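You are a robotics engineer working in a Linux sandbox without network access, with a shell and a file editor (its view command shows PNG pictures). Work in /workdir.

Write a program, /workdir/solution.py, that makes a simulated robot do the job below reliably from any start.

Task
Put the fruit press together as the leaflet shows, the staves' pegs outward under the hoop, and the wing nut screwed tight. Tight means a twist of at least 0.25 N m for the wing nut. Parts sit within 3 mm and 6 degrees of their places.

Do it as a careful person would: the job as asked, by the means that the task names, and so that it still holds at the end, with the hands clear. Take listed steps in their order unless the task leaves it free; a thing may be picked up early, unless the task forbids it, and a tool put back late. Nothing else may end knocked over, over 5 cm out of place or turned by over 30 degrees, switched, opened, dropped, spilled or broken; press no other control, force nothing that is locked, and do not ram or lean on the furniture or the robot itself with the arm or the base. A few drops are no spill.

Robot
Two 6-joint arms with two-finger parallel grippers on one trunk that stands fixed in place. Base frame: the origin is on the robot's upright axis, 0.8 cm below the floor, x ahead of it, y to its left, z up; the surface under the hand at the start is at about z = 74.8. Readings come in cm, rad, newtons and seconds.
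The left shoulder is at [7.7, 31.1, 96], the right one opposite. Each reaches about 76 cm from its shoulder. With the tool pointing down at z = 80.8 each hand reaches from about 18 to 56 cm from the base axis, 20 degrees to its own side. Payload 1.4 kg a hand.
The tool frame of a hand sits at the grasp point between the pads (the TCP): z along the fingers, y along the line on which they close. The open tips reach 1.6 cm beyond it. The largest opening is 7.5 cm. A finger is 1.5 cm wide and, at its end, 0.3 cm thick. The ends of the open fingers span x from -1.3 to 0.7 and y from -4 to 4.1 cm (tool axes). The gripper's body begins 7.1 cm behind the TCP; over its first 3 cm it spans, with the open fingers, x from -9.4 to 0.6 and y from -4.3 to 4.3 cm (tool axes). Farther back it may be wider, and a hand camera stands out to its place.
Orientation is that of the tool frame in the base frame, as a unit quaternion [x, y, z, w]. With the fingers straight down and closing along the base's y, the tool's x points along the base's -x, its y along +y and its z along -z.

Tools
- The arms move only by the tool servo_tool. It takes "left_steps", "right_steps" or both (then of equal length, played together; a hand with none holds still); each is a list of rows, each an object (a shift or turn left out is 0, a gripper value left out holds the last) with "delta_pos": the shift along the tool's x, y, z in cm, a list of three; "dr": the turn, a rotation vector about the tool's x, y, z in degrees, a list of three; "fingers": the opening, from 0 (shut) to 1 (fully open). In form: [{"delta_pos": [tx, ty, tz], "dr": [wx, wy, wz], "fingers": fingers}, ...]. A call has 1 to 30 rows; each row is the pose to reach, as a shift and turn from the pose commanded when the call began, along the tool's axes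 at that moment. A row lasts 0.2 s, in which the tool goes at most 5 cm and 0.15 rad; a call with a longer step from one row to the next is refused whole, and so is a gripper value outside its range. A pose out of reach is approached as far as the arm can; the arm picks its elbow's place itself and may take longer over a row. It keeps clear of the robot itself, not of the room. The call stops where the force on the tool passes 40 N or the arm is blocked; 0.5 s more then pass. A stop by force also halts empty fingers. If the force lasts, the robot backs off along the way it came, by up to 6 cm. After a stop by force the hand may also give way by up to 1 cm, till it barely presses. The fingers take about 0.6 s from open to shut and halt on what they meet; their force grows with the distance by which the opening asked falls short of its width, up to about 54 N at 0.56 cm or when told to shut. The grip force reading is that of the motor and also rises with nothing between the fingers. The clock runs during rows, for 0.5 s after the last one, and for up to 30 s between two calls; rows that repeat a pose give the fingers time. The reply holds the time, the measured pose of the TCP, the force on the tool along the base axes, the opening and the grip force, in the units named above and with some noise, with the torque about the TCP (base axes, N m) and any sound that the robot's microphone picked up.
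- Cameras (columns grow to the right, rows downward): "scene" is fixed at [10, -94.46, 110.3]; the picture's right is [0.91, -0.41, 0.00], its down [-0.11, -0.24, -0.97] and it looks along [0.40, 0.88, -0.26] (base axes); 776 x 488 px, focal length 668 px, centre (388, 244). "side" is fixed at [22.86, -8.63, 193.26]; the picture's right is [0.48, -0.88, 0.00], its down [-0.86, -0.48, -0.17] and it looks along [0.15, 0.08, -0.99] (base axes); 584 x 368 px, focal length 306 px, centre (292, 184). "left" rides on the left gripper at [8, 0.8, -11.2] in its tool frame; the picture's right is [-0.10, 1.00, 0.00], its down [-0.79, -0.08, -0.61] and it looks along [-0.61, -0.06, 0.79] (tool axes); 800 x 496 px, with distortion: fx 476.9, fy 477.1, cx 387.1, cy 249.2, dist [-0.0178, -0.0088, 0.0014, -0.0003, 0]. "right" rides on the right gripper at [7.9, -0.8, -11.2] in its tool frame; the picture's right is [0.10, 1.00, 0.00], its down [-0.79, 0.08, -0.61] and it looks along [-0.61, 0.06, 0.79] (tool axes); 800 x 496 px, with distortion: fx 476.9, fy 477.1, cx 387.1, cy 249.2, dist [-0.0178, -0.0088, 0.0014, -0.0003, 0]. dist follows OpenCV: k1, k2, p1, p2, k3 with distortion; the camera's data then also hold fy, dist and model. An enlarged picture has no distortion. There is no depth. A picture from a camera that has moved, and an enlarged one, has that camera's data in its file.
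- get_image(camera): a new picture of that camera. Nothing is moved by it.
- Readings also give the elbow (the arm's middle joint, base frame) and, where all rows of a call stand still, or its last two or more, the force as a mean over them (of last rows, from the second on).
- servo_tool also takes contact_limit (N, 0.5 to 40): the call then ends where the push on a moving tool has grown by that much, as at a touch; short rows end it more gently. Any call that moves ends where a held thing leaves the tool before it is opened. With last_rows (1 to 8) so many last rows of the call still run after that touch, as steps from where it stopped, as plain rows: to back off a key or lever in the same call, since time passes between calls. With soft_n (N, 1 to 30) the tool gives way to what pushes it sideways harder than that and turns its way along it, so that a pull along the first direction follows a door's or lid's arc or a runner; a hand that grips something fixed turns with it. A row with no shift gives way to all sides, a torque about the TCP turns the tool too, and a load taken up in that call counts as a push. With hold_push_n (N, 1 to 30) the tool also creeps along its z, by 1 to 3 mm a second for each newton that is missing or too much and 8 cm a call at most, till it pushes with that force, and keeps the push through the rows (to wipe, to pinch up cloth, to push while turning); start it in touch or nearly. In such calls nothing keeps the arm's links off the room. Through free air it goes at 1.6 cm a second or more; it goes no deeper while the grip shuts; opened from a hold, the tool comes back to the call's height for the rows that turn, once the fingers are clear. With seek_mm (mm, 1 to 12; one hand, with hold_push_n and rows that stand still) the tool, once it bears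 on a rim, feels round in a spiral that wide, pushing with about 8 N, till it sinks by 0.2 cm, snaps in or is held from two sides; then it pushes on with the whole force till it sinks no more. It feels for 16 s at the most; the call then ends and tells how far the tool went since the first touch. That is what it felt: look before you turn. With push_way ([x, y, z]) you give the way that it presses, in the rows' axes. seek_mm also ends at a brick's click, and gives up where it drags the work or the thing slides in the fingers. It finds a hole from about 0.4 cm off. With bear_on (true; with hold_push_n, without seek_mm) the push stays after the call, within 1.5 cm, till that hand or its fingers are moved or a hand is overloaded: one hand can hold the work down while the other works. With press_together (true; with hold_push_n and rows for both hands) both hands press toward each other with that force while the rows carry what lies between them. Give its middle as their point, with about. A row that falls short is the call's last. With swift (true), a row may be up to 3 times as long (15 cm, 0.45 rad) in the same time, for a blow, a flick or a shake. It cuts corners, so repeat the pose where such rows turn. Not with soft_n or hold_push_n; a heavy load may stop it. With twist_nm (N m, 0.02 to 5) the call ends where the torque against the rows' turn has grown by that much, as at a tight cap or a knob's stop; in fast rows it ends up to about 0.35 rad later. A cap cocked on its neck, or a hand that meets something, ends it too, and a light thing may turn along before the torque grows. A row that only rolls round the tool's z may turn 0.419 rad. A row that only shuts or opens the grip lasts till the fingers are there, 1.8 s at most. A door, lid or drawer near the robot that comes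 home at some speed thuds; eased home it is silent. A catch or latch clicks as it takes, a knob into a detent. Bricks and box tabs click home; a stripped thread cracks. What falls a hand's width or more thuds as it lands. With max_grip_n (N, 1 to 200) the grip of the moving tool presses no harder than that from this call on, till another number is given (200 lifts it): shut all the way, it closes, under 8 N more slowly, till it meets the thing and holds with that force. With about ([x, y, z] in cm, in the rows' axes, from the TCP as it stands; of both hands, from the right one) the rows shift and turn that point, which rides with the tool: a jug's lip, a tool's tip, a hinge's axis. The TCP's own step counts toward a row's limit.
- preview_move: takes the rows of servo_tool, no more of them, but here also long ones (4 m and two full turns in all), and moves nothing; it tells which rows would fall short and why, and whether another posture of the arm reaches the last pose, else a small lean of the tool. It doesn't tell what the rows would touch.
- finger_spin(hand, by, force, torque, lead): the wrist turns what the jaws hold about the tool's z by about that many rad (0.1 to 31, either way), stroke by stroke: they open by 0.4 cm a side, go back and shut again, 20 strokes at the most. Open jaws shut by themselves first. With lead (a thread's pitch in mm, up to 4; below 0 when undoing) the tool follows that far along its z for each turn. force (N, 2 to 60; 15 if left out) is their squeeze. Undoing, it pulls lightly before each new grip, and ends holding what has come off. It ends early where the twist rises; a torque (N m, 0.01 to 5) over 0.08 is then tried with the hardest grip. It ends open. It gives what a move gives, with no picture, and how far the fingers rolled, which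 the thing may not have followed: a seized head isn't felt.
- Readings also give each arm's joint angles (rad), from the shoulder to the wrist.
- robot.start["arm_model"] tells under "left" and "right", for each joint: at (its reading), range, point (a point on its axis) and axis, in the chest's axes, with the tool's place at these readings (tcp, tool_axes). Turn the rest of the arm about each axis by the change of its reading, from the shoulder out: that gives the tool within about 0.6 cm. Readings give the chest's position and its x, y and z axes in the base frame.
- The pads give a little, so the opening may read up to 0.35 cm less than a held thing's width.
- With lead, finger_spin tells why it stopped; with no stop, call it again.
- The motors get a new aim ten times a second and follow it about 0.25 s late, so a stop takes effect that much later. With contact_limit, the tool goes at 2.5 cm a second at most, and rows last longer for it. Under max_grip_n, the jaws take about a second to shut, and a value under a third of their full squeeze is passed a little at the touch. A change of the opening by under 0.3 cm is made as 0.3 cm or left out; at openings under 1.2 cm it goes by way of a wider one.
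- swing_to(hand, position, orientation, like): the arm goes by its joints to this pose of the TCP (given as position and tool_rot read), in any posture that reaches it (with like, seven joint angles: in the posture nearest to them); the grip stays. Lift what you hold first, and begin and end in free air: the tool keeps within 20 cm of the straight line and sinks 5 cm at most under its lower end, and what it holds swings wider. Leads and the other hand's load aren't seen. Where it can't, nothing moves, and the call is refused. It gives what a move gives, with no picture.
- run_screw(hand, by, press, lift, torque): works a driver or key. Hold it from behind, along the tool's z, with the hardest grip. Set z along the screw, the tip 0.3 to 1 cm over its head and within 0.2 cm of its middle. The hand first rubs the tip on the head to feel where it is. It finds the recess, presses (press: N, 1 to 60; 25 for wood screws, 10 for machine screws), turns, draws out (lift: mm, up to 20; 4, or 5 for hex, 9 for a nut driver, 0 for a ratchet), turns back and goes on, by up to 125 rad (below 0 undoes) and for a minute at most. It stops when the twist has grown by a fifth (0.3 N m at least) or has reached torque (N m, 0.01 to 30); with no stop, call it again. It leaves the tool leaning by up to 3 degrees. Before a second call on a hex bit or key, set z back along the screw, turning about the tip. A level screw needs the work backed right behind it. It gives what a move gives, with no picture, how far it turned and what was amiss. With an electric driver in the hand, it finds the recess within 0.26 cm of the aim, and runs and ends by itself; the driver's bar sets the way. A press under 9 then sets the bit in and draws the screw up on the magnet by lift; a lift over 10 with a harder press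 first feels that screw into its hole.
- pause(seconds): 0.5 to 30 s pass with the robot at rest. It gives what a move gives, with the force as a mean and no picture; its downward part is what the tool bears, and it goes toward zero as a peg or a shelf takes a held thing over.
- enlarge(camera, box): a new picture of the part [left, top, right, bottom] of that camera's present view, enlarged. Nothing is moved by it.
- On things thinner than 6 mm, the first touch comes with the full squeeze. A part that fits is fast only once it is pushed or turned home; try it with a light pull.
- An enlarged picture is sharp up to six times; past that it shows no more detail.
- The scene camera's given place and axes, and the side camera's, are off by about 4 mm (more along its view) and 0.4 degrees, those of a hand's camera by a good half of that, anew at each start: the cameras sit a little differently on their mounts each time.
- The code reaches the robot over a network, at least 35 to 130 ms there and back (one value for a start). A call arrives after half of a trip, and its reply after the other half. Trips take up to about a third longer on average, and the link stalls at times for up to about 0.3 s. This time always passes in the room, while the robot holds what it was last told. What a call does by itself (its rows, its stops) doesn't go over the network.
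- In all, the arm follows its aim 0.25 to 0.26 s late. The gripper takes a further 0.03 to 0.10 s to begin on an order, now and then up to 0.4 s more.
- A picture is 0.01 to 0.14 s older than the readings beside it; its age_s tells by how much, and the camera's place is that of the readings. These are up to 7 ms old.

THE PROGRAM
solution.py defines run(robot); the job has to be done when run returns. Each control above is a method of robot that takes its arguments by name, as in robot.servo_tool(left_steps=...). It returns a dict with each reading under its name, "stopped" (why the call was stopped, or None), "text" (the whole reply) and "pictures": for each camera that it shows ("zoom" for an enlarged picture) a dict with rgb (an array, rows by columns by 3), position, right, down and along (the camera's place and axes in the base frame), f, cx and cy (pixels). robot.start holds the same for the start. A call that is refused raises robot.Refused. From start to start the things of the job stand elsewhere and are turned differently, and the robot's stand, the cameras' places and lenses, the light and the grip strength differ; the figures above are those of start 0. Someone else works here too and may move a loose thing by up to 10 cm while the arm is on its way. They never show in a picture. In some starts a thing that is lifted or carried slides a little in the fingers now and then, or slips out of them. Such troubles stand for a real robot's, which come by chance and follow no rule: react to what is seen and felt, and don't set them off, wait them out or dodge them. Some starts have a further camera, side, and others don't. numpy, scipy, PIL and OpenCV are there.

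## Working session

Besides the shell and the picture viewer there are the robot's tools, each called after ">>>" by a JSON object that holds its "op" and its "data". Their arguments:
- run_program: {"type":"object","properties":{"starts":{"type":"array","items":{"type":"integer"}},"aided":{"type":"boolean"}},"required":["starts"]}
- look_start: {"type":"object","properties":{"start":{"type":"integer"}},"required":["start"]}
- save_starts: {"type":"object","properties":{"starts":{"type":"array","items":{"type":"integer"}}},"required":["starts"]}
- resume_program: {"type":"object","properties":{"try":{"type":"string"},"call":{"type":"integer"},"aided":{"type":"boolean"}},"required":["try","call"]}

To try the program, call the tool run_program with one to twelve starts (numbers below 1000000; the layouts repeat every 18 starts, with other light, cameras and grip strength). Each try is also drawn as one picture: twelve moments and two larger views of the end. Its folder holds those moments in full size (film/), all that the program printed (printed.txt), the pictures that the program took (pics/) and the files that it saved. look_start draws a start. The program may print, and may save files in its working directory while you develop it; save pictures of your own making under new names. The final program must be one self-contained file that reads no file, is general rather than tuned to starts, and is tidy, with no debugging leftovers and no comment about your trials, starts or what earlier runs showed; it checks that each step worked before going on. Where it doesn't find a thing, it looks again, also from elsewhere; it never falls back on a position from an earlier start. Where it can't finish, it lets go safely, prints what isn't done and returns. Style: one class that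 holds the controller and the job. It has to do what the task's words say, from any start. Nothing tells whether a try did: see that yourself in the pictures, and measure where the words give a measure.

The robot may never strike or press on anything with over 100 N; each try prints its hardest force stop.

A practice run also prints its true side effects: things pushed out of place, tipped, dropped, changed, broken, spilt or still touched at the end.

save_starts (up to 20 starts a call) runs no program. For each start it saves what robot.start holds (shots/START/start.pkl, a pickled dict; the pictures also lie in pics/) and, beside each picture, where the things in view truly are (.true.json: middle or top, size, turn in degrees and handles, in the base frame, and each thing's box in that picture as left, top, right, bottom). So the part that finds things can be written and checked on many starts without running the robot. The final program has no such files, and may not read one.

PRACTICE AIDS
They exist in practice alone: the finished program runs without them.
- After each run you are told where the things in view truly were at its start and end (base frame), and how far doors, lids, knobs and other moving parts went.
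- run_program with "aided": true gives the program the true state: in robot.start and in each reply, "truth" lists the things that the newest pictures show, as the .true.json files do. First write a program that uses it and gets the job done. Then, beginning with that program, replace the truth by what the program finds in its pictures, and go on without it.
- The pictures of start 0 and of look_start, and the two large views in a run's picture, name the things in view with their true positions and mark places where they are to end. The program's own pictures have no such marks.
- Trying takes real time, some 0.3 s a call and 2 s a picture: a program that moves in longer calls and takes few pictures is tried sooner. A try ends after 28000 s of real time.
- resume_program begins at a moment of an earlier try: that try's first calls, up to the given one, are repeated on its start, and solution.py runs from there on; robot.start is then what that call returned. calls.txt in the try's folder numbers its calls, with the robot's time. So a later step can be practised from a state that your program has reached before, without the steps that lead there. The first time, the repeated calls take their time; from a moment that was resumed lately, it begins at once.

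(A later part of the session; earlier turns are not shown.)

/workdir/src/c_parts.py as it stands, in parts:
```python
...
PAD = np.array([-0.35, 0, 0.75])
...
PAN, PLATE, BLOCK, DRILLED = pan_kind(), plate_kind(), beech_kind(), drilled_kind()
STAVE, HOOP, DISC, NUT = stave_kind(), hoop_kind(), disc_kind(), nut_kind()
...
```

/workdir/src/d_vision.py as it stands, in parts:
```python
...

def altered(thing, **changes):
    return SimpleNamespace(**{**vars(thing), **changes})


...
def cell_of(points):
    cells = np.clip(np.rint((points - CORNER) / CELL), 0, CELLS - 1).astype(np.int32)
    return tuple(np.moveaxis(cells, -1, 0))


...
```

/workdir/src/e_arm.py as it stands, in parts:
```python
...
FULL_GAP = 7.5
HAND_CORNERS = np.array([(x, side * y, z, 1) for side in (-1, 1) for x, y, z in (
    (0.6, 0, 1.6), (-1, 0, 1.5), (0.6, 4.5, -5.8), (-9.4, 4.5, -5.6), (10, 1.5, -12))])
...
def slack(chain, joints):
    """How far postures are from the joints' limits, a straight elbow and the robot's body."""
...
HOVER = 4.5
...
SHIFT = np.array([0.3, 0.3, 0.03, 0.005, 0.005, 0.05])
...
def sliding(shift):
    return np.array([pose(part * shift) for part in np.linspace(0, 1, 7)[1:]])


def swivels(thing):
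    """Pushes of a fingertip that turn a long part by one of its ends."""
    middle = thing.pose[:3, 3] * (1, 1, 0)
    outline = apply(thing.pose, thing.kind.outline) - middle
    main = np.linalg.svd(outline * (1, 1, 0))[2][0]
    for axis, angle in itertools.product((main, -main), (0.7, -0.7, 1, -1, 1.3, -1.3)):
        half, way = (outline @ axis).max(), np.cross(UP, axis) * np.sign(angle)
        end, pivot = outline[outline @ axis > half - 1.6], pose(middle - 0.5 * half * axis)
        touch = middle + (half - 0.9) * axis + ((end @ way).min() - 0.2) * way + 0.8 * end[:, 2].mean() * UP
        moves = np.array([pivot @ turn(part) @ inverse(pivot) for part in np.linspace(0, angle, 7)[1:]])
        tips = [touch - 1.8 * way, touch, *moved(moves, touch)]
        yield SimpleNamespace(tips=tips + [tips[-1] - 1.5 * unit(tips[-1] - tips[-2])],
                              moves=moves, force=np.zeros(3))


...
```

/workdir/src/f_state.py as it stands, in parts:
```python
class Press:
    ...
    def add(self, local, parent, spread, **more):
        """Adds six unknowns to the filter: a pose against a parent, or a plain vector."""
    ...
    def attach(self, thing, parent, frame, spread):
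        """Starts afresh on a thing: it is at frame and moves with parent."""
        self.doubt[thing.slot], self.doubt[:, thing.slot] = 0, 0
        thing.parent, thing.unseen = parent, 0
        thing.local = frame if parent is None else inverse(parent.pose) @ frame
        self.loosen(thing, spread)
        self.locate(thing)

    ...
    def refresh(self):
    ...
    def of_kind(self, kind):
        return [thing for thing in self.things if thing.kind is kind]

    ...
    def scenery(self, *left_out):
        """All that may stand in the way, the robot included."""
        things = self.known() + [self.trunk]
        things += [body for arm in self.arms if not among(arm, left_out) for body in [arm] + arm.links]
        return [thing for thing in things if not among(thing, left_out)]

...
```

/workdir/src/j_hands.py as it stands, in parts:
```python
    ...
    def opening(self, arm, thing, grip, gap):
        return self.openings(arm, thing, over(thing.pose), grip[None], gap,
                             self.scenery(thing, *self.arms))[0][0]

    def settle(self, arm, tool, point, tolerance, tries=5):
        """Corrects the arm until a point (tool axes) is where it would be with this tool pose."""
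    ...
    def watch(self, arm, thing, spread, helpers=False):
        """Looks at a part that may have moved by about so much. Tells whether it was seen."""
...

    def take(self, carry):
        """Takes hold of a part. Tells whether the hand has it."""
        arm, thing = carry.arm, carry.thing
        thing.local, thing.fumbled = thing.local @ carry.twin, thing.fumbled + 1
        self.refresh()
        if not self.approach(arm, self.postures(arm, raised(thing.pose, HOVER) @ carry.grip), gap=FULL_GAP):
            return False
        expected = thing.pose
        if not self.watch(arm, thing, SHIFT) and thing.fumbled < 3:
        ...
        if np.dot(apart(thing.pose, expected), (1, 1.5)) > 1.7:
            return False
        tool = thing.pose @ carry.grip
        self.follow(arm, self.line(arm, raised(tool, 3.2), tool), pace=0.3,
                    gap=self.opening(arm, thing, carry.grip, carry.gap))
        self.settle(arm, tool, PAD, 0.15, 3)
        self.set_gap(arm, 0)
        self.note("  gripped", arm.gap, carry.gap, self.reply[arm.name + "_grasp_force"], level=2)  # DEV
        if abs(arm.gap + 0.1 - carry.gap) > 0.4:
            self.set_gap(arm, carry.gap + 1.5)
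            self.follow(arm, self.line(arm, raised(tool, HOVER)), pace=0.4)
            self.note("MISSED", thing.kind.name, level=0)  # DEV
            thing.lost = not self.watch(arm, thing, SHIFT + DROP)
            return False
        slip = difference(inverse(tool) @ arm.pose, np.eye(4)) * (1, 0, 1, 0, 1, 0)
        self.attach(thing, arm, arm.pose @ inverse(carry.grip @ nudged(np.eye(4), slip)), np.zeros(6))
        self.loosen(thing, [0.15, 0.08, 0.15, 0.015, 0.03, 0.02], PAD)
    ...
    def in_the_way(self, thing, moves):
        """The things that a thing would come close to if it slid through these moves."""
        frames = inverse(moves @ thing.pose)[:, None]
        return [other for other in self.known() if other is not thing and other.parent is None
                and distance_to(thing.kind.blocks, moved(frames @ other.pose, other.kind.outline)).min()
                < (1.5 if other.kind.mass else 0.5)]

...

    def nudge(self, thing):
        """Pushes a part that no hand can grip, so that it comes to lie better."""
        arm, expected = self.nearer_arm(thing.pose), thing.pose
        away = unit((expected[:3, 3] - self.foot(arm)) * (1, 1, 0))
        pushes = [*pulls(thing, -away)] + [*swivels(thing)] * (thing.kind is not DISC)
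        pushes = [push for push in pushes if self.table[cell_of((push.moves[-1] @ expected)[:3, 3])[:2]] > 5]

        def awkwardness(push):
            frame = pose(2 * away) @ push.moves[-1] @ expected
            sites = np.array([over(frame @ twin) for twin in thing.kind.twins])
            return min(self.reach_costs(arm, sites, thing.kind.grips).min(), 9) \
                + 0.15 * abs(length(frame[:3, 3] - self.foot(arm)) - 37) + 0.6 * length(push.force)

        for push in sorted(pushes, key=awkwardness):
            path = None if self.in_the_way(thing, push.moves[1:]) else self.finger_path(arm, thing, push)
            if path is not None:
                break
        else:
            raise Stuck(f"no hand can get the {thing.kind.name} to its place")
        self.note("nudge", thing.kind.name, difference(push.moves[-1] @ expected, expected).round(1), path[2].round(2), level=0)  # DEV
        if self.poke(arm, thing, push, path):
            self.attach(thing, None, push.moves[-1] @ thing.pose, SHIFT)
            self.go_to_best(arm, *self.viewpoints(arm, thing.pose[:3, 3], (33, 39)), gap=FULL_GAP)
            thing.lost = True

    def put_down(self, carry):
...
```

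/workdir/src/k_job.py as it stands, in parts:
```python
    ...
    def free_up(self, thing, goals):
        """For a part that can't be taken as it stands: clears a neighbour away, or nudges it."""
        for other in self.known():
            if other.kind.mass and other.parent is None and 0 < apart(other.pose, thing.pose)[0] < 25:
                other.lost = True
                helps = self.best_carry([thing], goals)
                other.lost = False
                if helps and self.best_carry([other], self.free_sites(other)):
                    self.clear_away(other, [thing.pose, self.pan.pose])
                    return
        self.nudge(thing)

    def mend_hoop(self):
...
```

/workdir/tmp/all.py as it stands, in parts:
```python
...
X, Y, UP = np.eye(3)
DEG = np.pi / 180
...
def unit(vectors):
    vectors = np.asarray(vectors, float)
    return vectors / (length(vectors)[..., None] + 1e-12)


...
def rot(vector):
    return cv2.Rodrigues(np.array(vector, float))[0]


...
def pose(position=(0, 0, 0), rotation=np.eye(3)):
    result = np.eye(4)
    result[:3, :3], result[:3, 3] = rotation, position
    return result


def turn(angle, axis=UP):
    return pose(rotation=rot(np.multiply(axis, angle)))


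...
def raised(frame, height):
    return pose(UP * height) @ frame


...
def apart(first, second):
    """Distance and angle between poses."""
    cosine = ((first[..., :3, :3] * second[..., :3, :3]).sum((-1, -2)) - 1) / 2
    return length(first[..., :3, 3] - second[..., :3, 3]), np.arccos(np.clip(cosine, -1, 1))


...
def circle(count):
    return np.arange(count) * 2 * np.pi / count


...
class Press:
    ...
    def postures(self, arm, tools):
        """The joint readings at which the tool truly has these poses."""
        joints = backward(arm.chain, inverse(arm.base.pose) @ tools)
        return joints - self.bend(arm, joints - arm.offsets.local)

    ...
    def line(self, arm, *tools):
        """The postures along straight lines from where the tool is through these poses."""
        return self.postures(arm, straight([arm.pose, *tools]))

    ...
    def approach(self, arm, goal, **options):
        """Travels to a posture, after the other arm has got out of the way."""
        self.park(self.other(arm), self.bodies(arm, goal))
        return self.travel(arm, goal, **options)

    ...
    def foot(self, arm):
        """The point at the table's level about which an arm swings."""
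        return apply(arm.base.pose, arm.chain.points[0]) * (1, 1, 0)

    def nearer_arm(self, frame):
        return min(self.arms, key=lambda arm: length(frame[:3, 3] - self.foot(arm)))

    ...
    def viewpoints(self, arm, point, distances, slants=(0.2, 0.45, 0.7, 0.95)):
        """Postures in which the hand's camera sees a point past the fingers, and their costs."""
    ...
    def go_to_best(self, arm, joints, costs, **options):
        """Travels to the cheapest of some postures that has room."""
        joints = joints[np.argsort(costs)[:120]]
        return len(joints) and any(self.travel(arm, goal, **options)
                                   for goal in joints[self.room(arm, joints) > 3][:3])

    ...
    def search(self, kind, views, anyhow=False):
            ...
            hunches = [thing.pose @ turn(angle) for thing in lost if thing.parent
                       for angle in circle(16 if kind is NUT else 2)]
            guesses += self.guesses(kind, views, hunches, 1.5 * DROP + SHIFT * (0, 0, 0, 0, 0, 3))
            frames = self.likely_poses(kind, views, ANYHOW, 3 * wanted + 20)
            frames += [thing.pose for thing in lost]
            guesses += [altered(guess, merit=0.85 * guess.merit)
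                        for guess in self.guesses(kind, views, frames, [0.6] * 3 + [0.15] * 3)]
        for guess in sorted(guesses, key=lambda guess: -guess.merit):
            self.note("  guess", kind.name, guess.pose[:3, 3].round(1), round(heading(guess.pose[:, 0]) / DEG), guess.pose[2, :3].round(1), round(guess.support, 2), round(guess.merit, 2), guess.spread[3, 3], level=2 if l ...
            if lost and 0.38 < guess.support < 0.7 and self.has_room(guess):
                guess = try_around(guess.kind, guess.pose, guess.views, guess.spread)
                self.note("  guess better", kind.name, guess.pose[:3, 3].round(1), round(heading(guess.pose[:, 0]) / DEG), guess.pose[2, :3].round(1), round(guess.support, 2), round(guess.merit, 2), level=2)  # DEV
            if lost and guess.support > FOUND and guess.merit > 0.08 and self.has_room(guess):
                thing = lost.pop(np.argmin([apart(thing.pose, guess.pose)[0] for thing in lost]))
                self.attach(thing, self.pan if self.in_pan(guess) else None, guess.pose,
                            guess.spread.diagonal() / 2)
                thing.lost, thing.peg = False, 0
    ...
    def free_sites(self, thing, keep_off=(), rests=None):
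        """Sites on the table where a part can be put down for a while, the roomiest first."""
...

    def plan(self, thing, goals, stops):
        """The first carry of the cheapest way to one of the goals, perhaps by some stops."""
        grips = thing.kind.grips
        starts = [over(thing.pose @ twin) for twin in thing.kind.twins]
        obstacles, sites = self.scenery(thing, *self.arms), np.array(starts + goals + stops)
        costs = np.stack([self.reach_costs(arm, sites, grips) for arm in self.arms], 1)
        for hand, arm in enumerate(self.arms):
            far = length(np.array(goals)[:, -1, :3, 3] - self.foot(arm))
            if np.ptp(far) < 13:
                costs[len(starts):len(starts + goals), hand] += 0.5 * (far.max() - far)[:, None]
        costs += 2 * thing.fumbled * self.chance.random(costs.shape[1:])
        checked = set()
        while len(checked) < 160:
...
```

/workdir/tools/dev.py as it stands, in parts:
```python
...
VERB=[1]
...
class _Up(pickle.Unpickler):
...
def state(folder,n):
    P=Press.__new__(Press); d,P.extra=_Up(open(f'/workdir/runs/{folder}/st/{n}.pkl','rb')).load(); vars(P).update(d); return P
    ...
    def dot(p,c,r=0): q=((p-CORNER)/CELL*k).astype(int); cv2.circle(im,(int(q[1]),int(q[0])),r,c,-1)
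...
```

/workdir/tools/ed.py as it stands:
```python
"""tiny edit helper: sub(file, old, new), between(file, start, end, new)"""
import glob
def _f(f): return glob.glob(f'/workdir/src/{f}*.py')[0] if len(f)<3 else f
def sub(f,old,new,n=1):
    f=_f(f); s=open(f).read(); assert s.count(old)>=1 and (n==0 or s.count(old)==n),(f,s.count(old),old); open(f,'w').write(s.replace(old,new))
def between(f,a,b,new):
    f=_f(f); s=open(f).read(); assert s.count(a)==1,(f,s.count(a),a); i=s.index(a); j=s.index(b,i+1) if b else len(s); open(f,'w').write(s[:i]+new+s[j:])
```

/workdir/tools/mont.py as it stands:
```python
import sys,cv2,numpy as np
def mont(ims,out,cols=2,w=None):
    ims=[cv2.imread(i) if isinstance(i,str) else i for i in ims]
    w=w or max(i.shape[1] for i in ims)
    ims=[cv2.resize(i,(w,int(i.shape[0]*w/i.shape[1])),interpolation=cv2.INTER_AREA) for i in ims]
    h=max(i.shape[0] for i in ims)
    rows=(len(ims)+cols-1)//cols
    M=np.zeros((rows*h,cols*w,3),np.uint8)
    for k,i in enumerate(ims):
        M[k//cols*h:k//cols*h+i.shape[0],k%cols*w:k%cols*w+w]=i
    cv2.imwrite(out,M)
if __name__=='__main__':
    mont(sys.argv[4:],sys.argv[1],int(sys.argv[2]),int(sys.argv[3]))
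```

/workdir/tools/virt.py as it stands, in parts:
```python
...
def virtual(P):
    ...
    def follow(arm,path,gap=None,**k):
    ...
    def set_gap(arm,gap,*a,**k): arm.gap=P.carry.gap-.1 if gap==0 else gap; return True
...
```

```bash
cd /workdir && grep "guess half\|nudge\|poked\|plan half" runs/032_start103/log.txt | awk -F'[][|]' '$2>=330 && $2<=470' | cut -c1-150; python3 tools/mont.py tmp/a.jpg 3 600 runs/032_start103/dbg/{133,143,144,153,154,163}.jpg
```

```text
[349|177|138]   guess half plate [ 77.3 -33.6   0.8] -43 [0. 0. 1.] 0.85 1.39 0.02
[349|177|138]   guess half plate [ 77.3 -33.6   0.8] -43 [0. 0. 1.] 0.85 1.18 0.15
[349|177|138]   guess half plate [ 77.3 -33.6   0.8] -43 [0. 0. 1.] 0.85 1.18 0.15
[349|177|138]   guess half plate [ 77.3 -33.6   0.3] 137 [ 0.  0. -1.] 0.77 0.84 0.15
[349|177|138]   guess half plate [ 77.  -33.9   1.5] 136 [-0.   0.9 -0.4] 0.48 0.35 0.02
[349|177|138]   guess half plate [ 76.6 -34.4   1.2] 132 [-0.1  1.   0.2] 0.48 0.33 0.15
[349|177|138]   guess half plate [ 77.2 -34.6   0.7] 153 [0.3 0.8 0.5] 0.44 0.21 0.15
[349|177|138]   guess half plate [ 76.3 -34.6   1.6] 129 [-0.2  0.9  0.3] 0.42 0.17 0.15
[349|177|138]   guess half plate [ 76.9 -33.5   0.8] -63 [0.4 0.7 0.6] 0.41 0.15 0.15
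[349|177|138]   guess half plate [ 77.7 -33.3   0.3] 104 [-0.7  0.6 -0.4] 0.38 0.06 0.15
[349|177|138]   guess half plate [ 76.6 -34.7   1.3] -45 [0. 1. 0.] 0.37 0.05 0.02
[349|177|138]   guess half plate [ 77.  -35.    1.1] -10 [-0.6 -0.7  0.5] 0.35 0.0 0.15
[349|177|138]   guess half plate [ 76.2 -33.8   2.6] -35 [-0.6 -0.8 -0.1] 0.34 -0.03 0.15
[349|177|138]   guess half plate [ 77.8 -32.6   0.8] 177 [ 0. -0.  1.] 0.34 -0.03 0.02
[349|177|138]   guess half plate [ 77.3 -32.6   0.4] 37 [-0.9  0.3 -0.4] 0.33 -0.04 0.15
[349|177|138]   guess half plate [ 78.2 -34.    0.4] -172 [ 0.9  0.1 -0.4] 0.32 -0.07 0.15
[349|177|138]   guess half plate [ 78.3 -33.    0.7] 96 [-0. -0.  1.] 0.32 -0.09 0.02
[349|177|138]   guess half plate [ 75.5 -33.4   2.3] 112 [-0.6  0.1 -0.8] 0.3 -0.1 0.15
[349|177|138]   guess half plate [ 77.2 -32.7  -0.8] -174 [ 0.8  0.4 -0.5] 0.3 -0.11 0.15
[349|177|138]   guess half plate [ 76.4 -32.5  -1.2] 2 [-0.9  0.1  0.4] 0.3 -0.12 0.15
[349|177|138]   guess half plate [ 78.7 -35.8   1.5] 172 [ 0.8 -0.  -0.5] 0.29 -0.14 0.15
[349|177|138]   guess half plate [ 75.6 -33.6   2.4] -125 [ 0.6 -0.1 -0.8] 0.28 -0.16 0.15
[349|177|138]   guess half plate [ 77.3 -34.    1.7] -12 [-0.   0.9 -0.5] 0.29 -0.17 0.02
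[349|177|138]   guess half plate [ 77.  -31.6  -1. ] 167 [ 0.6  0.8 -0.3] 0.28 -0.17 0.15
[349|177|138]   guess half plate [ 77.2 -32.7   0.9] 155 [0. 0. 1.] 0.29 -0.18 0.02
[349|177|138]   guess half plate [ 78.9 -35.8   2.1] -79 [ 0.   0.9 -0.5] 0.29 -0.19 0.02
[349|177|138]   guess half plate [ 78.  -33.1   0.7] 123 [-0.  0.  1.] 0.28 -0.19 0.02
[349|177|138]   guess half plate [ 76.9 -34.    2.9] -4 [-0.8 -0.2 -0.5] 0.26 -0.21 0.15
[349|177|138]   guess half plate [ 77.5 -34.4   1.1] 116 [ 0.2 -0.8  0.6] 0.24 -0.27 0.15
[349|177|138]   guess half plate [ 78.3 -36.2  -0.6] 111 [ 0.9  0.3 -0.1] 0.2 -0.32 0.15
[349|177|138]   guess half plate [ 77.8 -34.4  -0. ] 117 [-1.  -0.2 -0.2] 0.21 -0.33 0.15
[349|177|138]   guess half plate [ 74.5 -33.3  -0.4] 138 [-0.8  0.5 -0.1] 0.15 -0.46 0.15
[349|177|138]   guess half plate [ 70.4 -31.6   0.9] -42 [-0.  0.  1.] -0.29 -1.55 0.15
[349|177|142] nudge half plate [-0.7 -1.5  0.  -0.  -0.   0.7] [ 0.09  1.35  1.05 -0.25  1.68 -1.55]
[363|181|143]   poked [ 0.21  0.29 -0.21] [11.0, 2.5, -4.7]
[366|182|143]   poked [ 0.18  0.56 -0.17] [8.3, 2.2, -3.4]
[370|183|143]   poked [ 0.01 -0.02 -0.68] [7.3, -0.5, -4.6]
[386|193|148]   guess half plate [ 77.9 -34.6   0.8] -30 [0. 0. 1.] 0.88 1.51 0.02
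[386|193|148]   guess half plate [ 77.9 -34.6   0.8] -30 [0. 0. 1.] 0.88 1.29 0.15
[386|193|148]   guess half plate [ 77.9 -34.6   0.8] -30 [0. 0. 1.] 0.88 1.29 0.15
[386|193|148]   guess half plate [ 77.9 -34.6   0.8] -30 [0. 0. 1.] 0.88 1.28 0.15
[386|193|148]   guess half plate [ 77.9 -34.6   0.3] 150 [-0.  0. -1.] 0.82 1.01 0.15
[386|193|148]   guess half plate [ 77.6 -35.    1.5] 150 [ 0.   0.9 -0.4] 0.49 0.39 0.02
[386|193|148]   guess half plate [ 77.7 -34.3   0.4] -16 [-0.2  0.7  0.7] 0.42 0.18 0.15
[386|193|148]   guess half plate [ 77.8 -35.4   0.9] 142 [-0.1  1.   0.3] 0.41 0.16 0.15
[386|193|148]   guess half plate [ 77.8 -33.3  -0.5] 17 [-0.6  0.8 -0.2] 0.38 0.06 0.15
[386|193|148]   guess half plate [ 78.3 -36.1   1.5] 178 [ 0.5  0.  -0.9] 0.34 -0.03 0.02
[386|193|148]   guess half plate [ 77.6 -34.9   1.7] 12 [-0.6  0.2  0.8] 0.33 -0.04 0.15
[386|193|148]   guess half plate [ 76.  -34.7   0.5] 154 [-0.3  0.9 -0.2] 0.33 -0.05 0.15
[386|193|148]   guess half plate [ 78.7 -34.4   0.8] 175 [-0.2  0.3  0.9] 0.31 -0.11 0.15
[386|193|148]   guess half plate [ 78.3 -33.8   0.9] 151 [-0.  0.  1.] 0.3 -0.15 0.02
[386|193|148]   guess half plate [ 75.4 -34.    2.3] -137 [ 0.5 -0.  -0.9] 0.29 -0.16 0.02
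[386|193|148]   guess half plate [ 79.3 -35.4  -0.3] -27 [-0.8 -0.4  0.5] 0.27 -0.16 0.15
[386|193|148]   guess half plate [ 76.5 -35.5   0.7] 39 [-0.7 -0.5  0.5] 0.27 -0.18 0.15
[386|193|148]   guess half plate [ 79.7 -33.5  -1.2] 59 [-1.  -0.1 -0.2] 0.28 -0.18 0.15
[386|193|148]   guess half plate [ 79.6 -35.4   1.3] 154 [ 0.8 -0.3  0.6] 0.26 -0.19 0.15
[386|193|148]   guess half plate [ 75.4 -33.3   2.4] -26 [-0.5  0.  -0.9] 0.27 -0.21 0.02
[386|193|148]   guess half plate [ 79.3 -34.7   1.1] 114 [-0. -0.  1.] 0.28 -0.21 0.02
[386|193|148]   guess half plate [ 78.4 -33.9  -1.8] 113 [-1.  -0.1 -0.2] 0.25 -0.23 0.15
[386|193|148]   guess half plate [ 75.9 -33.7   1.3] 43 [-0.8  0.5 -0.4] 0.23 -0.24 0.15
[386|193|148]   guess half plate [ 78.9 -36.6  -0.3] -56 [ 1.  -0.1  0.1] 0.24 -0.26 0.15
[386|193|148]   guess half plate [ 80.5 -36.3  -1.6] 1 [-1.   0.   0.2] 0.22 -0.29 0.15
[386|193|148]   guess half plate [ 77.  -34.9   1.4] 4 [ 0.   0.9 -0.5] 0.24 -0.3 0.02
[386|193|148]   guess half plate [ 74.3 -34.2   2. ] 19 [-0.6  0.2  0.8] 0.22 -0.31 0.15
[386|193|148]   guess half plate [ 75.8 -35.2   1.1] -29 [0.8 0.1 0.6] 0.21 -0.34 0.15
[386|193|148]   guess half plate [ 76.3 -33.6   0.5] -155 [-1.   0.1  0.2] 0.21 -0.34 0.15
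[386|193|148]   guess half plate [ 76.1 -33.8  -1.4] 170 [-1.  -0.  -0.1] 0.18 -0.37 0.15
[386|193|148]   guess half plate [ 75.4 -33.2   1. ] -165 [-0.9 -0.3 -0.1] 0.18 -0.38 0.15
[386|193|148]   guess half plate [ 79.3 -35.7   1.8] -66 [ 0.   0.9 -0.5] 0.22 -0.39 0.02
[386|193|148]   guess half plate [ 75.8 -33.9  -1.8] -97 [1.  0.1 0.1] 0.09 -0.61 0.15
[386|193|152] nudge half plate [-0.3 -1.6  0.  -0.  -0.   0.7] [ 0.15  1.48  0.86 -0.23  2.01 -1.38]
[401|197|153]   poked [ 0.22  0.29 -0.11] [11.0, 2.7, -5.1]
[404|198|153]   poked [-0.07 -0.03 -0.13] [8.9, 1.7, -5.3]
[409|199|153]   poked [-0.1  -0.1  -0.77] [8.9, 0.0, -4.5]
[425|209|158]   guess half plate [ 78.6 -35.2   0.8] -19 [0. 0. 1.] 0.87 1.52 0.02
[425|209|158]   guess half plate [ 78.6 -35.2   0.8] -19 [0. 0. 1.] 0.86 1.52 0.02
[425|209|158]   guess half plate [ 78.6 -35.2   0.8] -19 [0. 0. 1.] 0.87 1.3 0.15
[425|209|158]   guess half plate [ 78.6 -35.2   0.8] -19 [0. 0. 1.] 0.87 1.3 0.15
[425|209|158]   guess half plate [ 78.6 -35.2   0.8] -19 [0. 0. 1.] 0.86 1.3 0.15
[425|209|158]   guess half plate [ 78.6 -35.2   0.8] -19 [0. 0. 1.] 0.86 1.3 0.15
[425|209|158]   guess half plate [ 78.6 -35.2   0.4] 161 [-0.  0. -1.] 0.82 1.25 0.02
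[425|209|158]   guess half plate [ 78.6 -35.2   0.3] 161 [-0.  0. -1.] 0.82 1.06 0.15
[425|209|158]   guess half plate [ 78.6 -35.4   1.2] 161 [-0.   0.8 -0.6] 0.52 0.39 0.15
[425|209|158]   guess half plate [ 78.5 -35.5   1.3] 161 [-0.   0.9 -0.5] 0.48 0.37 0.02
[425|209|158]   guess half plate [ 80.3 -36.1   0.5] -11 [-0.9 -0.5  0.1] 0.39 0.09 0.15
[425|209|158]   guess half plate [ 78.  -35.1  -0.5] 4 [ 1.  -0.   0.1] 0.36 0.03 0.15
[425|209|158]   guess half plate [ 77.8 -35.    0.2] -167 [ 0.4  0.1 -0.9] 0.36 0.02 0.15
[425|209|158]   guess half plate [ 78.4 -33.8   0.8] -146 [0. 0. 1.] 0.34 -0.03 0.02
[425|209|158]   guess half plate [ 79.5 -34.6  -0.6] 37 [-0.9  0.3 -0.3] 0.34 -0.03 0.15
[425|209|158]   guess half plate [ 78.8 -36.2  -1.5] 166 [-0.6  0.7 -0.3] 0.33 -0.05 0.15
[425|209|158]   guess half plate [ 80.3 -35.6  -0.8] 133 [ 1.   0.  -0.1] 0.32 -0.06 0.15
[425|209|158]   guess half plate [ 79.9 -34.5   0.4] 121 [0. 0. 1.] 0.33 -0.06 0.02
[425|209|158]   guess half plate [ 80.4 -35.7  -1. ] 131 [0.7 0.7 0.1] 0.31 -0.09 0.15
[425|209|158]   guess half plate [ 81.1 -35.6   1.1] 171 [ 0.8 -0.2 -0.5] 0.3 -0.11 0.15
[425|209|158]   guess half plate [ 77.3 -36.   -0.7] -100 [-1.  -0.  -0.1] 0.3 -0.13 0.15
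[425|209|158]   guess half plate [ 77.7 -34.5   1.1] 174 [ 0.5 -0.6  0.6] 0.29 -0.14 0.15
[425|209|158]   guess half plate [ 76.1 -35.2  -0.2] 168 [-0.9  0.5 -0.2] 0.28 -0.16 0.15
[425|209|158]   guess half plate [ 78.9 -34.4   0.9] 163 [-0.  0.  1.] 0.29 -0.16 0.02
[425|209|158]   guess half plate [ 75.4 -34.5   1.8] -34 [-1.   0.1  0.2] 0.27 -0.16 0.15
[425|209|158]   guess half plate [ 76.  -33.5   2.3] -21 [-0.5 -0.  -0.9] 0.27 -0.17 0.15
[425|209|158]   guess half plate [ 79.3 -34.8   1.2] 176 [0.  0.4 0.9] 0.28 -0.18 0.15
[425|209|158]   guess half plate [ 77.3 -34.8  -0.4] 166 [-1.  -0.  -0.2] 0.27 -0.18 0.15
[425|209|158]   guess half plate [ 81.8 -36.4  -2.1] -42 [-1.  -0.1  0.1] 0.27 -0.19 0.15
[425|209|158]   guess half plate [ 75.3 -34.3   2.5] -9 [-0.5 -0.  -0.9] 0.26 -0.23 0.02
[425|209|158]   guess half plate [ 76.5 -34.8   1.1] -4 [ 0.   0.9 -0.5] 0.25 -0.3 0.02
[425|209|158]   guess half plate [ 76.1 -34.    0.9] 172 [-1.  -0.1 -0.2] 0.17 -0.38 0.15
[425|209|158]   guess half plate [ 75.8 -34.2  -1.5] 172 [-1.   0.2  0.1] 0.11 -0.59 0.15
[425|209|162] nudge half plate [ 0.  -1.7  0.  -0.  -0.   0.7] [-0.02  1.31  1.15 -0.28  1.85  1.71]
[444|214|163]   poked [ 0.02 -0.26  0.1 ] [7.2, 0.4, -3.9]
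[448|215|163]   poked [-0.02  0.9  -0.31] [-7.6, 3.0, 2.7]
[452|216|163]   poked [ 0.03 -0.06 -0.43] [7.4, -1.3, -4.5]
[464|225|168]   guess half plate [ 79.4 -35.7   0.8] -9 [0. 0. 1.] 0.85 1.45 0.02
[464|225|168]   guess half plate [ 79.4 -35.7   0.8] -9 [0. 0. 1.] 0.86 1.24 0.15
[464|225|168]   guess half plate [ 79.4 -35.7   0.8] -9 [0. 0. 1.] 0.86 1.24 0.15
[464|225|168]   guess half plate [ 79.4 -35.7   0.3] 171 [-0.  0. -1.] 0.79 0.96 0.15
[464|225|168]   guess half plate [ 79.3 -36.    1. ] -172 [0.2 0.9 0.2] 0.46 0.28 0.15
[464|225|168]   guess half plate [ 78.9 -35.6   0.7] 10 [-0.3  0.   1. ] 0.43 0.21 0.15
[464|225|168]   guess half plate [ 80.3 -36.4   0.5] 165 [ 0.2  0.8 -0.6] 0.42 0.15 0.15
[464|225|168]   guess half plate [ 78.6 -36.4   0.8] -1 [-0.2 -0.8  0.5] 0.41 0.15 0.15
[464|225|168]   guess half plate [ 78.9 -34.5   0.7] -138 [-0. -0.  1.] 0.35 0.01 0.02
[464|225|168]   guess half plate [ 79.9 -34.6   1.9] 148 [ 0.5 -0.6 -0.7] 0.34 -0.02 0.15
[464|225|168]   guess half plate [ 79.4 -35.1   0.8] 176 [0. 0. 1.] 0.34 -0.04 0.02
[464|225|168]   guess half plate [ 80.6 -34.5   0.8] 110 [-0. -0.  1.] 0.3 -0.15 0.02
[464|225|168]   guess half plate [ 82.6 -35.9  -1.3] -31 [-0.6  0.8 -0.2] 0.29 -0.15 0.15
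[464|225|168]   guess half plate [ 76.8 -35.    0.6] -4 [-0.2 -0.1 -1. ] 0.28 -0.15 0.15
[464|225|168]   guess half plate [ 80.2 -34.6  -1. ] -147 [ 0.8 -0.4 -0.3] 0.28 -0.17 0.15
[464|225|168]   guess half plate [ 81.2 -36.5   0.1] 171 [ 0.8  0.6 -0.2] 0.28 -0.17 0.15
[464|225|168]   guess half plate [ 79.6 -37.    1. ] 1 [-0.1  1.  -0.2] 0.28 -0.18 0.15
[464|225|168]   guess half plate [ 81.5 -36.3  -0.3] 142 [0.6 0.5 0.6] 0.28 -0.18 0.15
[464|225|168]   guess half plate [ 77.2 -36.2   1.3] -44 [-1.  -0.2  0.2] 0.27 -0.19 0.15
[464|225|168]   guess half plate [ 81.5 -36.8  -0.2] -15 [-0.9  0.3  0.3] 0.27 -0.19 0.15
[464|225|168]   guess half plate [ 81.5 -35.5   0. ] -26 [-0.7 -0.4  0.6] 0.25 -0.19 0.15
[464|225|168]   guess half plate [ 76.  -35.6   2.4] 5 [-0.4 -0.  -0.9] 0.27 -0.2 0.02
[464|225|168]   guess half plate [ 78.6 -36.3  -0. ] 171 [-0.6  0.8  0.3] 0.27 -0.21 0.15
[464|225|168]   guess half plate [ 78.8 -36.6   1.2] -173 [-0.   0.9 -0.5] 0.27 -0.23 0.02
[464|225|168]   guess half plate [ 77.9 -34.7   0.3] 87 [-0.9 -0.4 -0. ] 0.25 -0.24 0.15
[464|225|168]   guess half plate [ 79.5 -34.6   1.1] 32 [-1.  -0.  -0.1] 0.25 -0.24 0.15
[464|225|168]   guess half plate [ 77.5 -36.1   2.1] 20 [-0.4 -0.  -0.9] 0.25 -0.27 0.02
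[464|225|168]   guess half plate [ 78.1 -36.2   1.8] -8 [ 0.   0.9 -0.5] 0.23 -0.36 0.02
[464|225|168]   guess half plate [ 78.5 -35.3   2.2] -173 [-0.6  0.1  0.8] 0.19 -0.38 0.15
[464|225|168]   guess half plate [ 81.7 -37.5  -1.1] 174 [-1.  -0.1 -0. ] 0.16 -0.45 0.15
[464|225|168]   guess half plate [ 77.3 -36.3   0.7] -21 [0.9 0.2 0.3] 0.16 -0.48 0.15
[464|225|168]   guess half plate [ 76.4 -36.1  -0.2] 64 [ 1.   0.  -0.1] 0.13 -0.5 0.15
[464|225|168]   guess half plate [ 81.  -35.7   2.4] 177 [-0.5 -0.  -0.9] 0.15 -0.54 0.02
[464|225|172] nudge half plate [ 0.3 -1.6  0.   0.   0.   0.7] [-0.04  1.32  1.11 -0.26  1.84  1.7 ]
```

View /workdir/tmp/a.jpg

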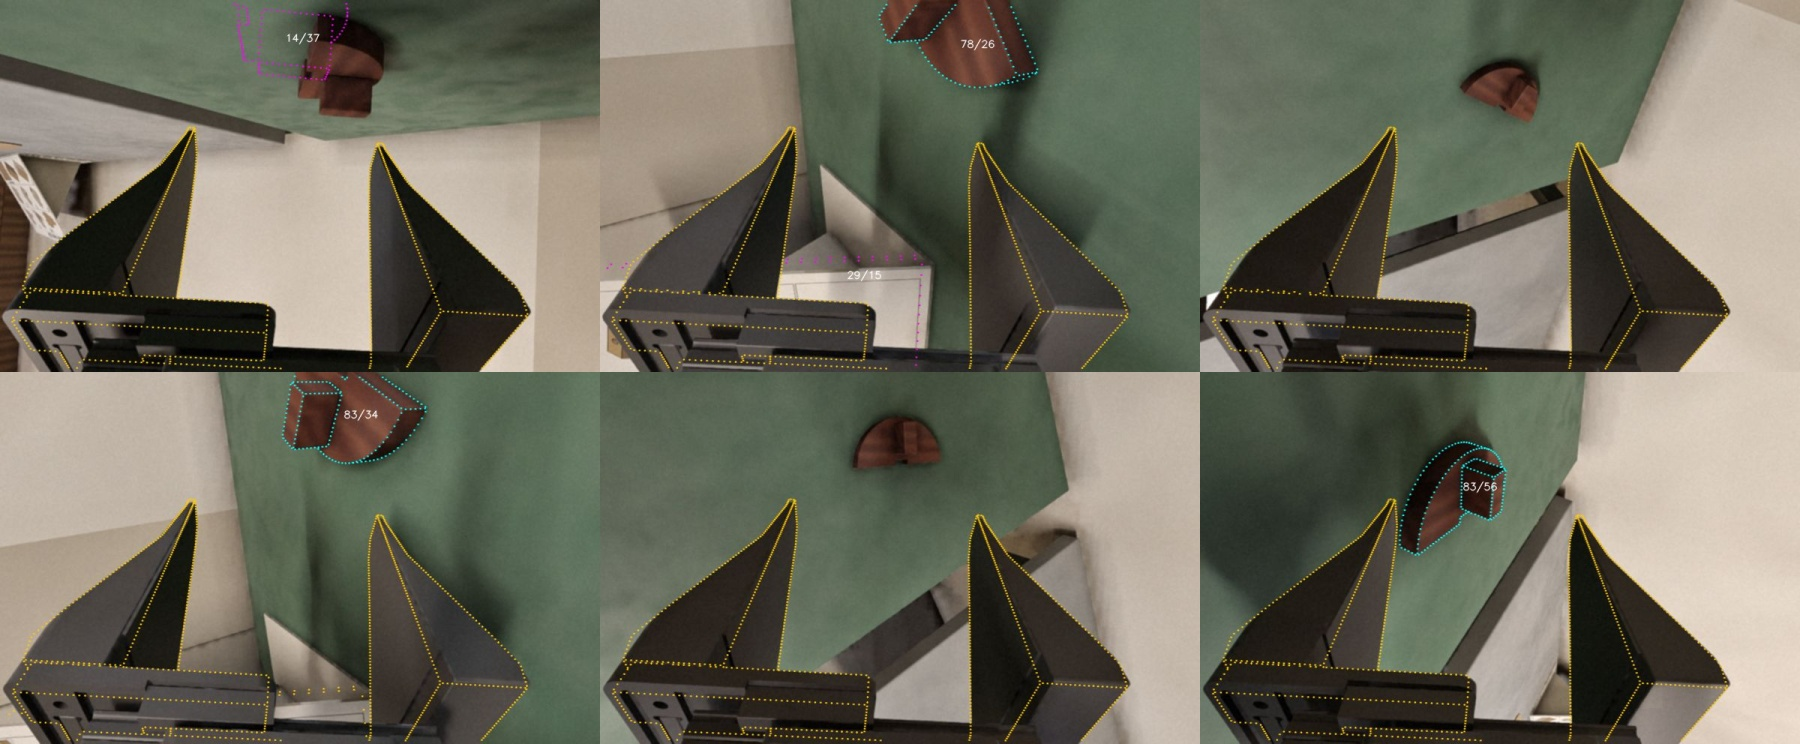

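```bash
cd /workdir && cat > tmp/e.py <<'E'
from ed import *
sub('h',"level=2 if lost else 4)  # DEV","level=2) if lost and guess.support > 0.45 else None  # DEV")
between('j',"    def take(self, carry):","        if abs(arm.gap + 0.1 - carry.gap) > 0.4:",'''    def close_on(self, carry):
        """Shuts the jaws about a part. Gives the tool's intended pose, or None if it didn't get there."""
        arm, thing = carry.arm, carry.thing
        thing.local, thing.fumbled = thing.local @ carry.twin, thing.fumbled + 1
        self.refresh()
        if not self.approach(arm, self.postures(arm, raised(thing.pose, HOVER) @ carry.grip), gap=FULL_GAP):
            return None
        expected = thing.pose
        if not self.watch(arm, thing, SHIFT) and thing.fumbled < 3:
            thing.lost = True
            return None
        if np.dot(apart(thing.pose, expected), (1, 1.5)) > 1.7:
            return None
        tool = thing.pose @ carry.grip
        self.follow(arm, self.line(arm, raised(tool, 3.2), tool), pace=0.3,
                    gap=self.opening(arm, thing, carry.grip, carry.gap))
        self.settle(arm, tool, PAD, 0.15, 3)
        self.set_gap(arm, 0)
        self.note("  gripped", arm.gap, carry.gap, self.reply[arm.name + "_grasp_force"], level=2)  # DEV
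        return tool

    def take(self, carry):
        """Takes hold of a part. Tells whether the hand has it."""
        arm, thing, tool = carry.arm, carry.thing, self.close_on(carry)
        if tool is None:
            return False
''')
sub('j',"    def nudge(self, thing):",'''    def tow(self, thing):
        """Pinches a part askew where no proper grip reaches it, and draws it nearer. Tells if it can."""
        arm = self.nearer_arm(thing.pose)
        toward = unit((self.foot(arm) - thing.pose[:3, 3]) * (1, 1, 0))
        ways = [sliding(distance * rot(swerve * UP) @ toward)
                for distance in (11, 7, 4) for swerve in (0, -0.4, 0.4, -0.8, 0.8)]
        ways = [moves[1::2] @ thing.pose for moves in ways if not self.in_the_way(thing, moves[1:])]
        ways = [way for way in ways if self.table[cell_of(way[-1, :3, 3])[:2]] > 8]
        kind = altered(thing.kind, grips=askew_grips(thing), twins=thing.kind.twins[:1])
        carry = ways and self.plan(altered(thing, kind=kind), ways, [], thing)
        if not carry or np.isinf(carry.cost):
            return False
        self.note("tow", thing.kind.name, round(carry.cost, 1), carry.text, level=0)  # DEV
        arm = carry.arm
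        if self.close_on(altered(carry, thing=thing)) is not None:
            move = pose((carry.site[-1] - thing.pose)[:3, 3])
            self.follow(arm, self.line(arm, raised(move @ arm.pose, 0.1)), pace=0.25, free=False)
            self.attach(thing, None, move @ thing.pose, SHIFT)
            self.set_gap(arm, FULL_GAP)
            self.follow(arm, self.line(arm, raised(arm.pose, HOVER)), pace=0.35)
            self.step_back(arm, thing)
        return True

    def step_back(self, arm, thing):
        """Leaves a part that has been pushed about, so that it can be looked for."""
        self.go_to_best(arm, *self.viewpoints(arm, thing.pose[:3, 3], (33, 39)), gap=FULL_GAP)
        thing.lost = True

    def nudge(self, thing):''')
sub('j',"""            self.go_to_best(arm, *self.viewpoints(arm, thing.pose[:3, 3], (33, 39)), gap=FULL_GAP)
            thing.lost = True
""","""            self.step_back(arm, thing)
""")
sub('i',"def plan(self, thing, goals, stops):","def plan(self, thing, goals, stops, *left_out):")
sub('i',"obstacles, sites = self.scenery(thing, *self.arms), np.array(starts + goals + stops)","obstacles, sites = self.scenery(thing, *left_out, *self.arms), np.array(starts + goals + stops)")
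sub('e',"def swivels(thing):",'''def askew_grips(thing):
    """A part's level grips, turned about the upright through the pads."""
    grips, angles = thing.kind.grips, np.array([0, -1, 1, -2, 2, -3, 3, -4, 4, -5, 5]) * 0.17
    tools = thing.pose @ grips.tools
    chosen = (np.abs(tools[:, 2, 1]) < 0.3) & (tools[:, 2, 2] < 0.05)
    turned = [grip @ pose(PAD) @ turn(angle, tool[2, :3]) @ pose(-PAD)
              for grip, tool in zip(grips.tools[chosen], tools[chosen]) for angle in angles]
    return SimpleNamespace(tools=np.reshape(turned, (-1, 4, 4)), gaps=np.full(len(turned), FULL_GAP - 2.4),
                           costs=np.add.outer(grips.costs[chosen], 5 * np.abs(angles)).ravel())


def swivels(thing):''')
sub('k',"""        self.nudge(thing)
""","""        if not self.tow(thing):
            self.nudge(thing)
""")
sub('k',"clears a neighbour away, or nudges it.","clears a neighbour away, or moves it.")
E
./py tmp/e.py; cat > tmp/t.py <<'E'
from virt import *
VERB[0]=-1
P=state('032_start103',177); P.robot=None; virtual(P)
P.close_on=lambda c:None
for kind in (PLATE,BLOCK,DRILLED,STAVE,DISC,NUT,HOOP):
  t=[t for t in P.of_kind(kind) if t.parent is None][0]; old=t.local; t.lost=False; print(kind.name)
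  for d in (66,68,70,72,74):
    row=''
    for a in range(0,360 if kind is PLATE else 180,15):
        t.local=pose(P.foot(P.arms[1])+(d,-2,0))@turn(a*DEG)@kind.rests[0]; P.refresh()
        ok=np.isfinite(P.plan(t,P.free_sites(t)[:36],[]).cost)
        row+='G' if ok else 't' if P.tow(t) else '.'
    print(d,row,flush=True)
  t.local=old; t.lost=kind is PLATE; P.refresh()
E
time ./py tmp/t.py
```

```text
half plateTraceback (most recent call last):
  File "/workdir/tmp/t.py", line 12, in <module>
    row+='G' if ok else 't' if P.tow(t) else '.'
                               ~~~~~^^^
  File "/workdir/tmp/all.py", line 2017, in tow
    if self.close_on(altered(carry, thing=thing)) is not None:
                     ~~~~~~~^^^^^^^^^^^^^^^^^^^^
TypeError: altered() got multiple values for argument 'thing'

real	0m1.779s
user	0m1.657s
sys	0m0.062s
```

```bash
cd /workdir && grep -n -A3 "^def altered" src/*.py; sed -i 's/^def altered(thing, \*\*changes)/def altered(thing, \/, **changes)/' src/*.py; time ./py tmp/t.py
```

```text
src/d_vision.py:59:def altered(thing, **changes):
src/d_vision.py-60-    return SimpleNamespace(**{**vars(thing), **changes})
src/d_vision.py-61-
src/d_vision.py-62-
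half plate
66 GGGtGGGGGtGGGGGtGGGGttGG
68 GGttGGGGtttGGGttttGttttG
70 ....ttGtt...............
72 ........................
74 ........................
beech block
66 GGGGGGGGGGGG
68 GGGGGGGGGtGG
70 GGttGGGGGttG
72 G.tttGGGtttt
74 ....ttGt....
drilled block
66 GGGtt..tttGG
68 GGGtt...ttGG
70 GGtt.....ttG
72 ............
74 ............
stave
66 GGGGGGGGGGGG
68 GGGGGGGGGGGG
70 GGGGGGGGGGGG
72 GGGtGGGGGtGG
74 GGtttGGGtttG
disc
66 GGGGGGGGGGGG
68 GGGGGGGGGGGG
70 ............
72 ............
74 ............
wing nut
66 GGGGtt.ttGGG
68 GGGtt...tGGG
70 ............
72 ............
74 ............
hoop
66 GGGG.....GGG
68 GGGt.....tGG
70 GGGt.....tGG
72 GGG.......GG
74 GGt.......tG
real	1m34.191s
user	1m33.178s
sys	0m0.679s
```

```bash
cd /workdir && sed -n 1,148p src/e_arm.py | grep -v "^$" | sed -n '1,200p' | awk '/^def gripper_shape/{s=1} /^HAND_|^FINGER_|^PALM_|^def (make_chain|slack|backward)/{s=0} /^def (link_moves|forward|jacobian|weight_torques)/{s=1} !s' | cut -c1-130; cat > tmp/t2.py <<'E'
from virt import *
P=state('032_start103',177); a=P.arms[1]; print(a.chain.limits.T, a.offsets.local, P.foot(a))
for h in (0.7,2.8):
  for margin in (0.05,0.015):
    row=[]
    for sl in range(30,91,10):
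        best=0
        for roll in circle(2):
            D=np.arange(55,80,.25); T=np.array([pose(P.foot(a)+(d,0,h))@turn(np.pi-sl*DEG,Y)@turn(roll)@pose(-PAD) for d in D])
            ok=(slack(a.chain,P.postures(a,T))>margin)&((T@HAND_CORNERS.T)[:,2].min(1)>0)
            row.append('%d/%d:%.1f'%(sl,roll,D[ok].max() if ok.any() else 0))
    print(h,margin,*row)
E
./py tmp/t2.py
```

```text
# ---------------------------------------------------------------- arms
JOINTS = [0, 1, 3, 4, 5, 6]
FINGER_FRONT = 0.64
# Cuts through a finger: the tool's z, the x of the finger's back edge, and its thickness.
FINGER = np.array([(-6.3, -9.3, 2.23), (-5.6, -9.2, 2.42), (-4.6, -5.4, 2.06),
                   (-1.0, -2.79, 0.59), (1.2, -1.3, 0.24), (1.72, -0.61, 0.24)])
FULL_GAP = 7.5
HAND_CORNERS = np.array([(x, side * y, z, 1) for side in (-1, 1) for x, y, z in (
    (0.6, 0, 1.6), (-1, 0, 1.5), (0.6, 4.5, -5.8), (-9.4, 4.5, -5.6), (10, 1.5, -12))])
HAND_BLOCKS = [block((-9.4, 0.7), both(6.2), (-9, -4.6)), block((-5.4, 0.7), both(5.5), (-4.6, -1)),
               block((-2.8, 0.7), both(4.4), (-1, 1.7))]
TRUNK = (-10, 17), both(45), (-17.5, -10.5)
def make_chain(model):
    """The joints of an arm in the chest's axes, and the rods that stand for its links."""
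    points, axes = np.array(model["point"])[JOINTS], unit(np.array(model["axis"])[JOINTS])
    tool = pose(model["tcp"], Rotation.from_matrix(np.array(model["tool_axes"]).T).as_matrix())
    twists = np.zeros((6, 4, 4))
    for twist, point, axis in zip(twists, points, axes):
        twist[:3, :3], twist[:3, 3] = crossing(axis), np.cross(point, axis)
    wrist = points[5] + axes[5] * (axes[5] @ (points[4] - points[5]))
    crook = points[2] + rot(-0.55 * axes[2]) @ unit(points[3] - points[2]) * 8
    rods = [(0, points[0] - UP * 4, points[1], 5.0), (1, points[1], points[2], 4.5),
            (2, points[2], crook, 4.5), (2, crook, points[3], 3.8),
            (3, points[3], points[4], 3.5), (3, wrist, 1.6 * points[4] - 0.6 * wrist, 3.6)]
    rods += [(5, apply(tool, start), apply(tool, end), radius) for start, end, radius in (
        ((-4.4, 0, -16), (-4.4, 0, -10), 3.6), ((-1, 0, -11.7), (7, 0, -11.7), 1.2),
        ((8.8, -0.8, -12.2), (8.8, 0.8, -12.2), 1.8))]
    return SimpleNamespace(points=points, axes=axes, tool=tool, twists=twists, wrist=wrist, rods=rods,
                           at=np.array(model["at"])[JOINTS], limits=np.array(model["range"])[JOINTS])
def backward(chain, tools):
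    """The joint angles for any number of tool poses, whether within the limits or not."""
    points, axes, hinge = chain.points, chain.axes, chain.axes[1]
    move = tools @ inverse(chain.tool)
    wrist = moved(move, chain.wrist) - points[0]
    swing = angle_about(axes[0], chain.wrist - points[0], wrist)
    wrist, fifth, sixth = (turned(vector, axes[0], -swing) for vector in (
        wrist, move[..., :3, :3] @ axes[4], move[..., :3, :3] @ axes[5]))
    across = unit(np.cross(hinge, sixth)) * np.sign(axes[4] @ np.cross(hinge, axes[5]))
    pitch = angle_about(hinge, axes[4], across)
    reach = wrist + points[0] - points[1] - turned(chain.wrist - points[3], hinge, pitch)
    upper, fore = points[2] - points[1], points[3] - points[2]
    cosine = (length(reach) ** 2 - upper @ upper - fore @ fore) / (2 * length(upper) * length(fore))
    elbow = np.arccos(np.clip(cosine, -1, 1)) - angle_about(hinge, upper, fore)
    shoulder = angle_about(hinge, upper + turned(fore, hinge, elbow), reach)
    return chain.at + np.stack([swing, shoulder, elbow, pitch - shoulder - elbow,
                                angle_about(across, turned(axes[5], hinge, pitch), sixth),
                                angle_about(sixth, across, fifth)], -1)
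def slack(chain, joints):
    """How far postures are from the joints' limits, a straight elbow and the robot's body."""
    room = np.minimum(joints - chain.limits[:, 0], chain.limits[:, 1] - joints).min(-1)
    room = np.minimum(room, np.minimum((joints[..., 2] - 0.5) / 2, 2.78 - joints[..., 2]))
    close = (room > 0) & (joints[..., 2] > 1.3)
    corners = (forward(chain, joints[close]) @ HAND_CORNERS.T).swapaxes(-1, -2)[..., :3]
    shoulder = distance_to([column(0, (-8, 8))], corners - chain.points[0])
    body = np.minimum(distance_to([block(*TRUNK)], corners) - 0.7, shoulder - 8)
    room[close] = np.minimum(room[close], body.min(-1) / 12)
    return room
FINGER_BALLS = finger_balls()
PALM_BALLS = [(x, y, -8.2, 1.7) for x in (-8.2, -4.4, -0.6) for y in (-3.2, -1.1, 1.1, 3.2)]
def arm_balls(chain, joints, gap, carried):
[[-2.583 -1.536  0.035 -1.536  0.035 -2.059]
 [ 3.019  2.059  3.054  1.536  3.107  2.059]] [ 0.004  0.002 -0.009 -0.015  0.02   0.056] [  5.794 -30.172   0.   ]
0.7 0.05 30/0:0.0 30/3:0.0 40/0:0.0 40/3:0.0 50/0:0.0 50/3:0.0 60/0:0.0 60/3:0.0 70/0:0.0 70/3:0.0 80/0:0.0 80/3:0.0 90/0:0.0 90/3:0.0
0.7 0.015 30/0:0.0 30/3:0.0 40/0:0.0 40/3:0.0 50/0:0.0 50/3:0.0 60/0:0.0 60/3:0.0 70/0:0.0 70/3:0.0 80/0:0.0 80/3:0.0 90/0:0.0 90/3:0.0
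2.8 0.05 30/0:61.2 30/3:0.0 40/0:65.5 40/3:0.0 50/0:69.0 50/3:0.0 60/0:72.0 60/3:0.0 70/0:0.0 70/3:0.0 80/0:0.0 80/3:0.0 90/0:0.0 90/3:0.0
2.8 0.015 30/0:61.8 30/3:0.0 40/0:65.8 40/3:0.0 50/0:69.2 50/3:0.0 60/0:72.2 60/3:0.0 70/0:0.0 70/3:0.0 80/0:0.0 80/3:0.0 90/0:0.0 90/3:0.0
```

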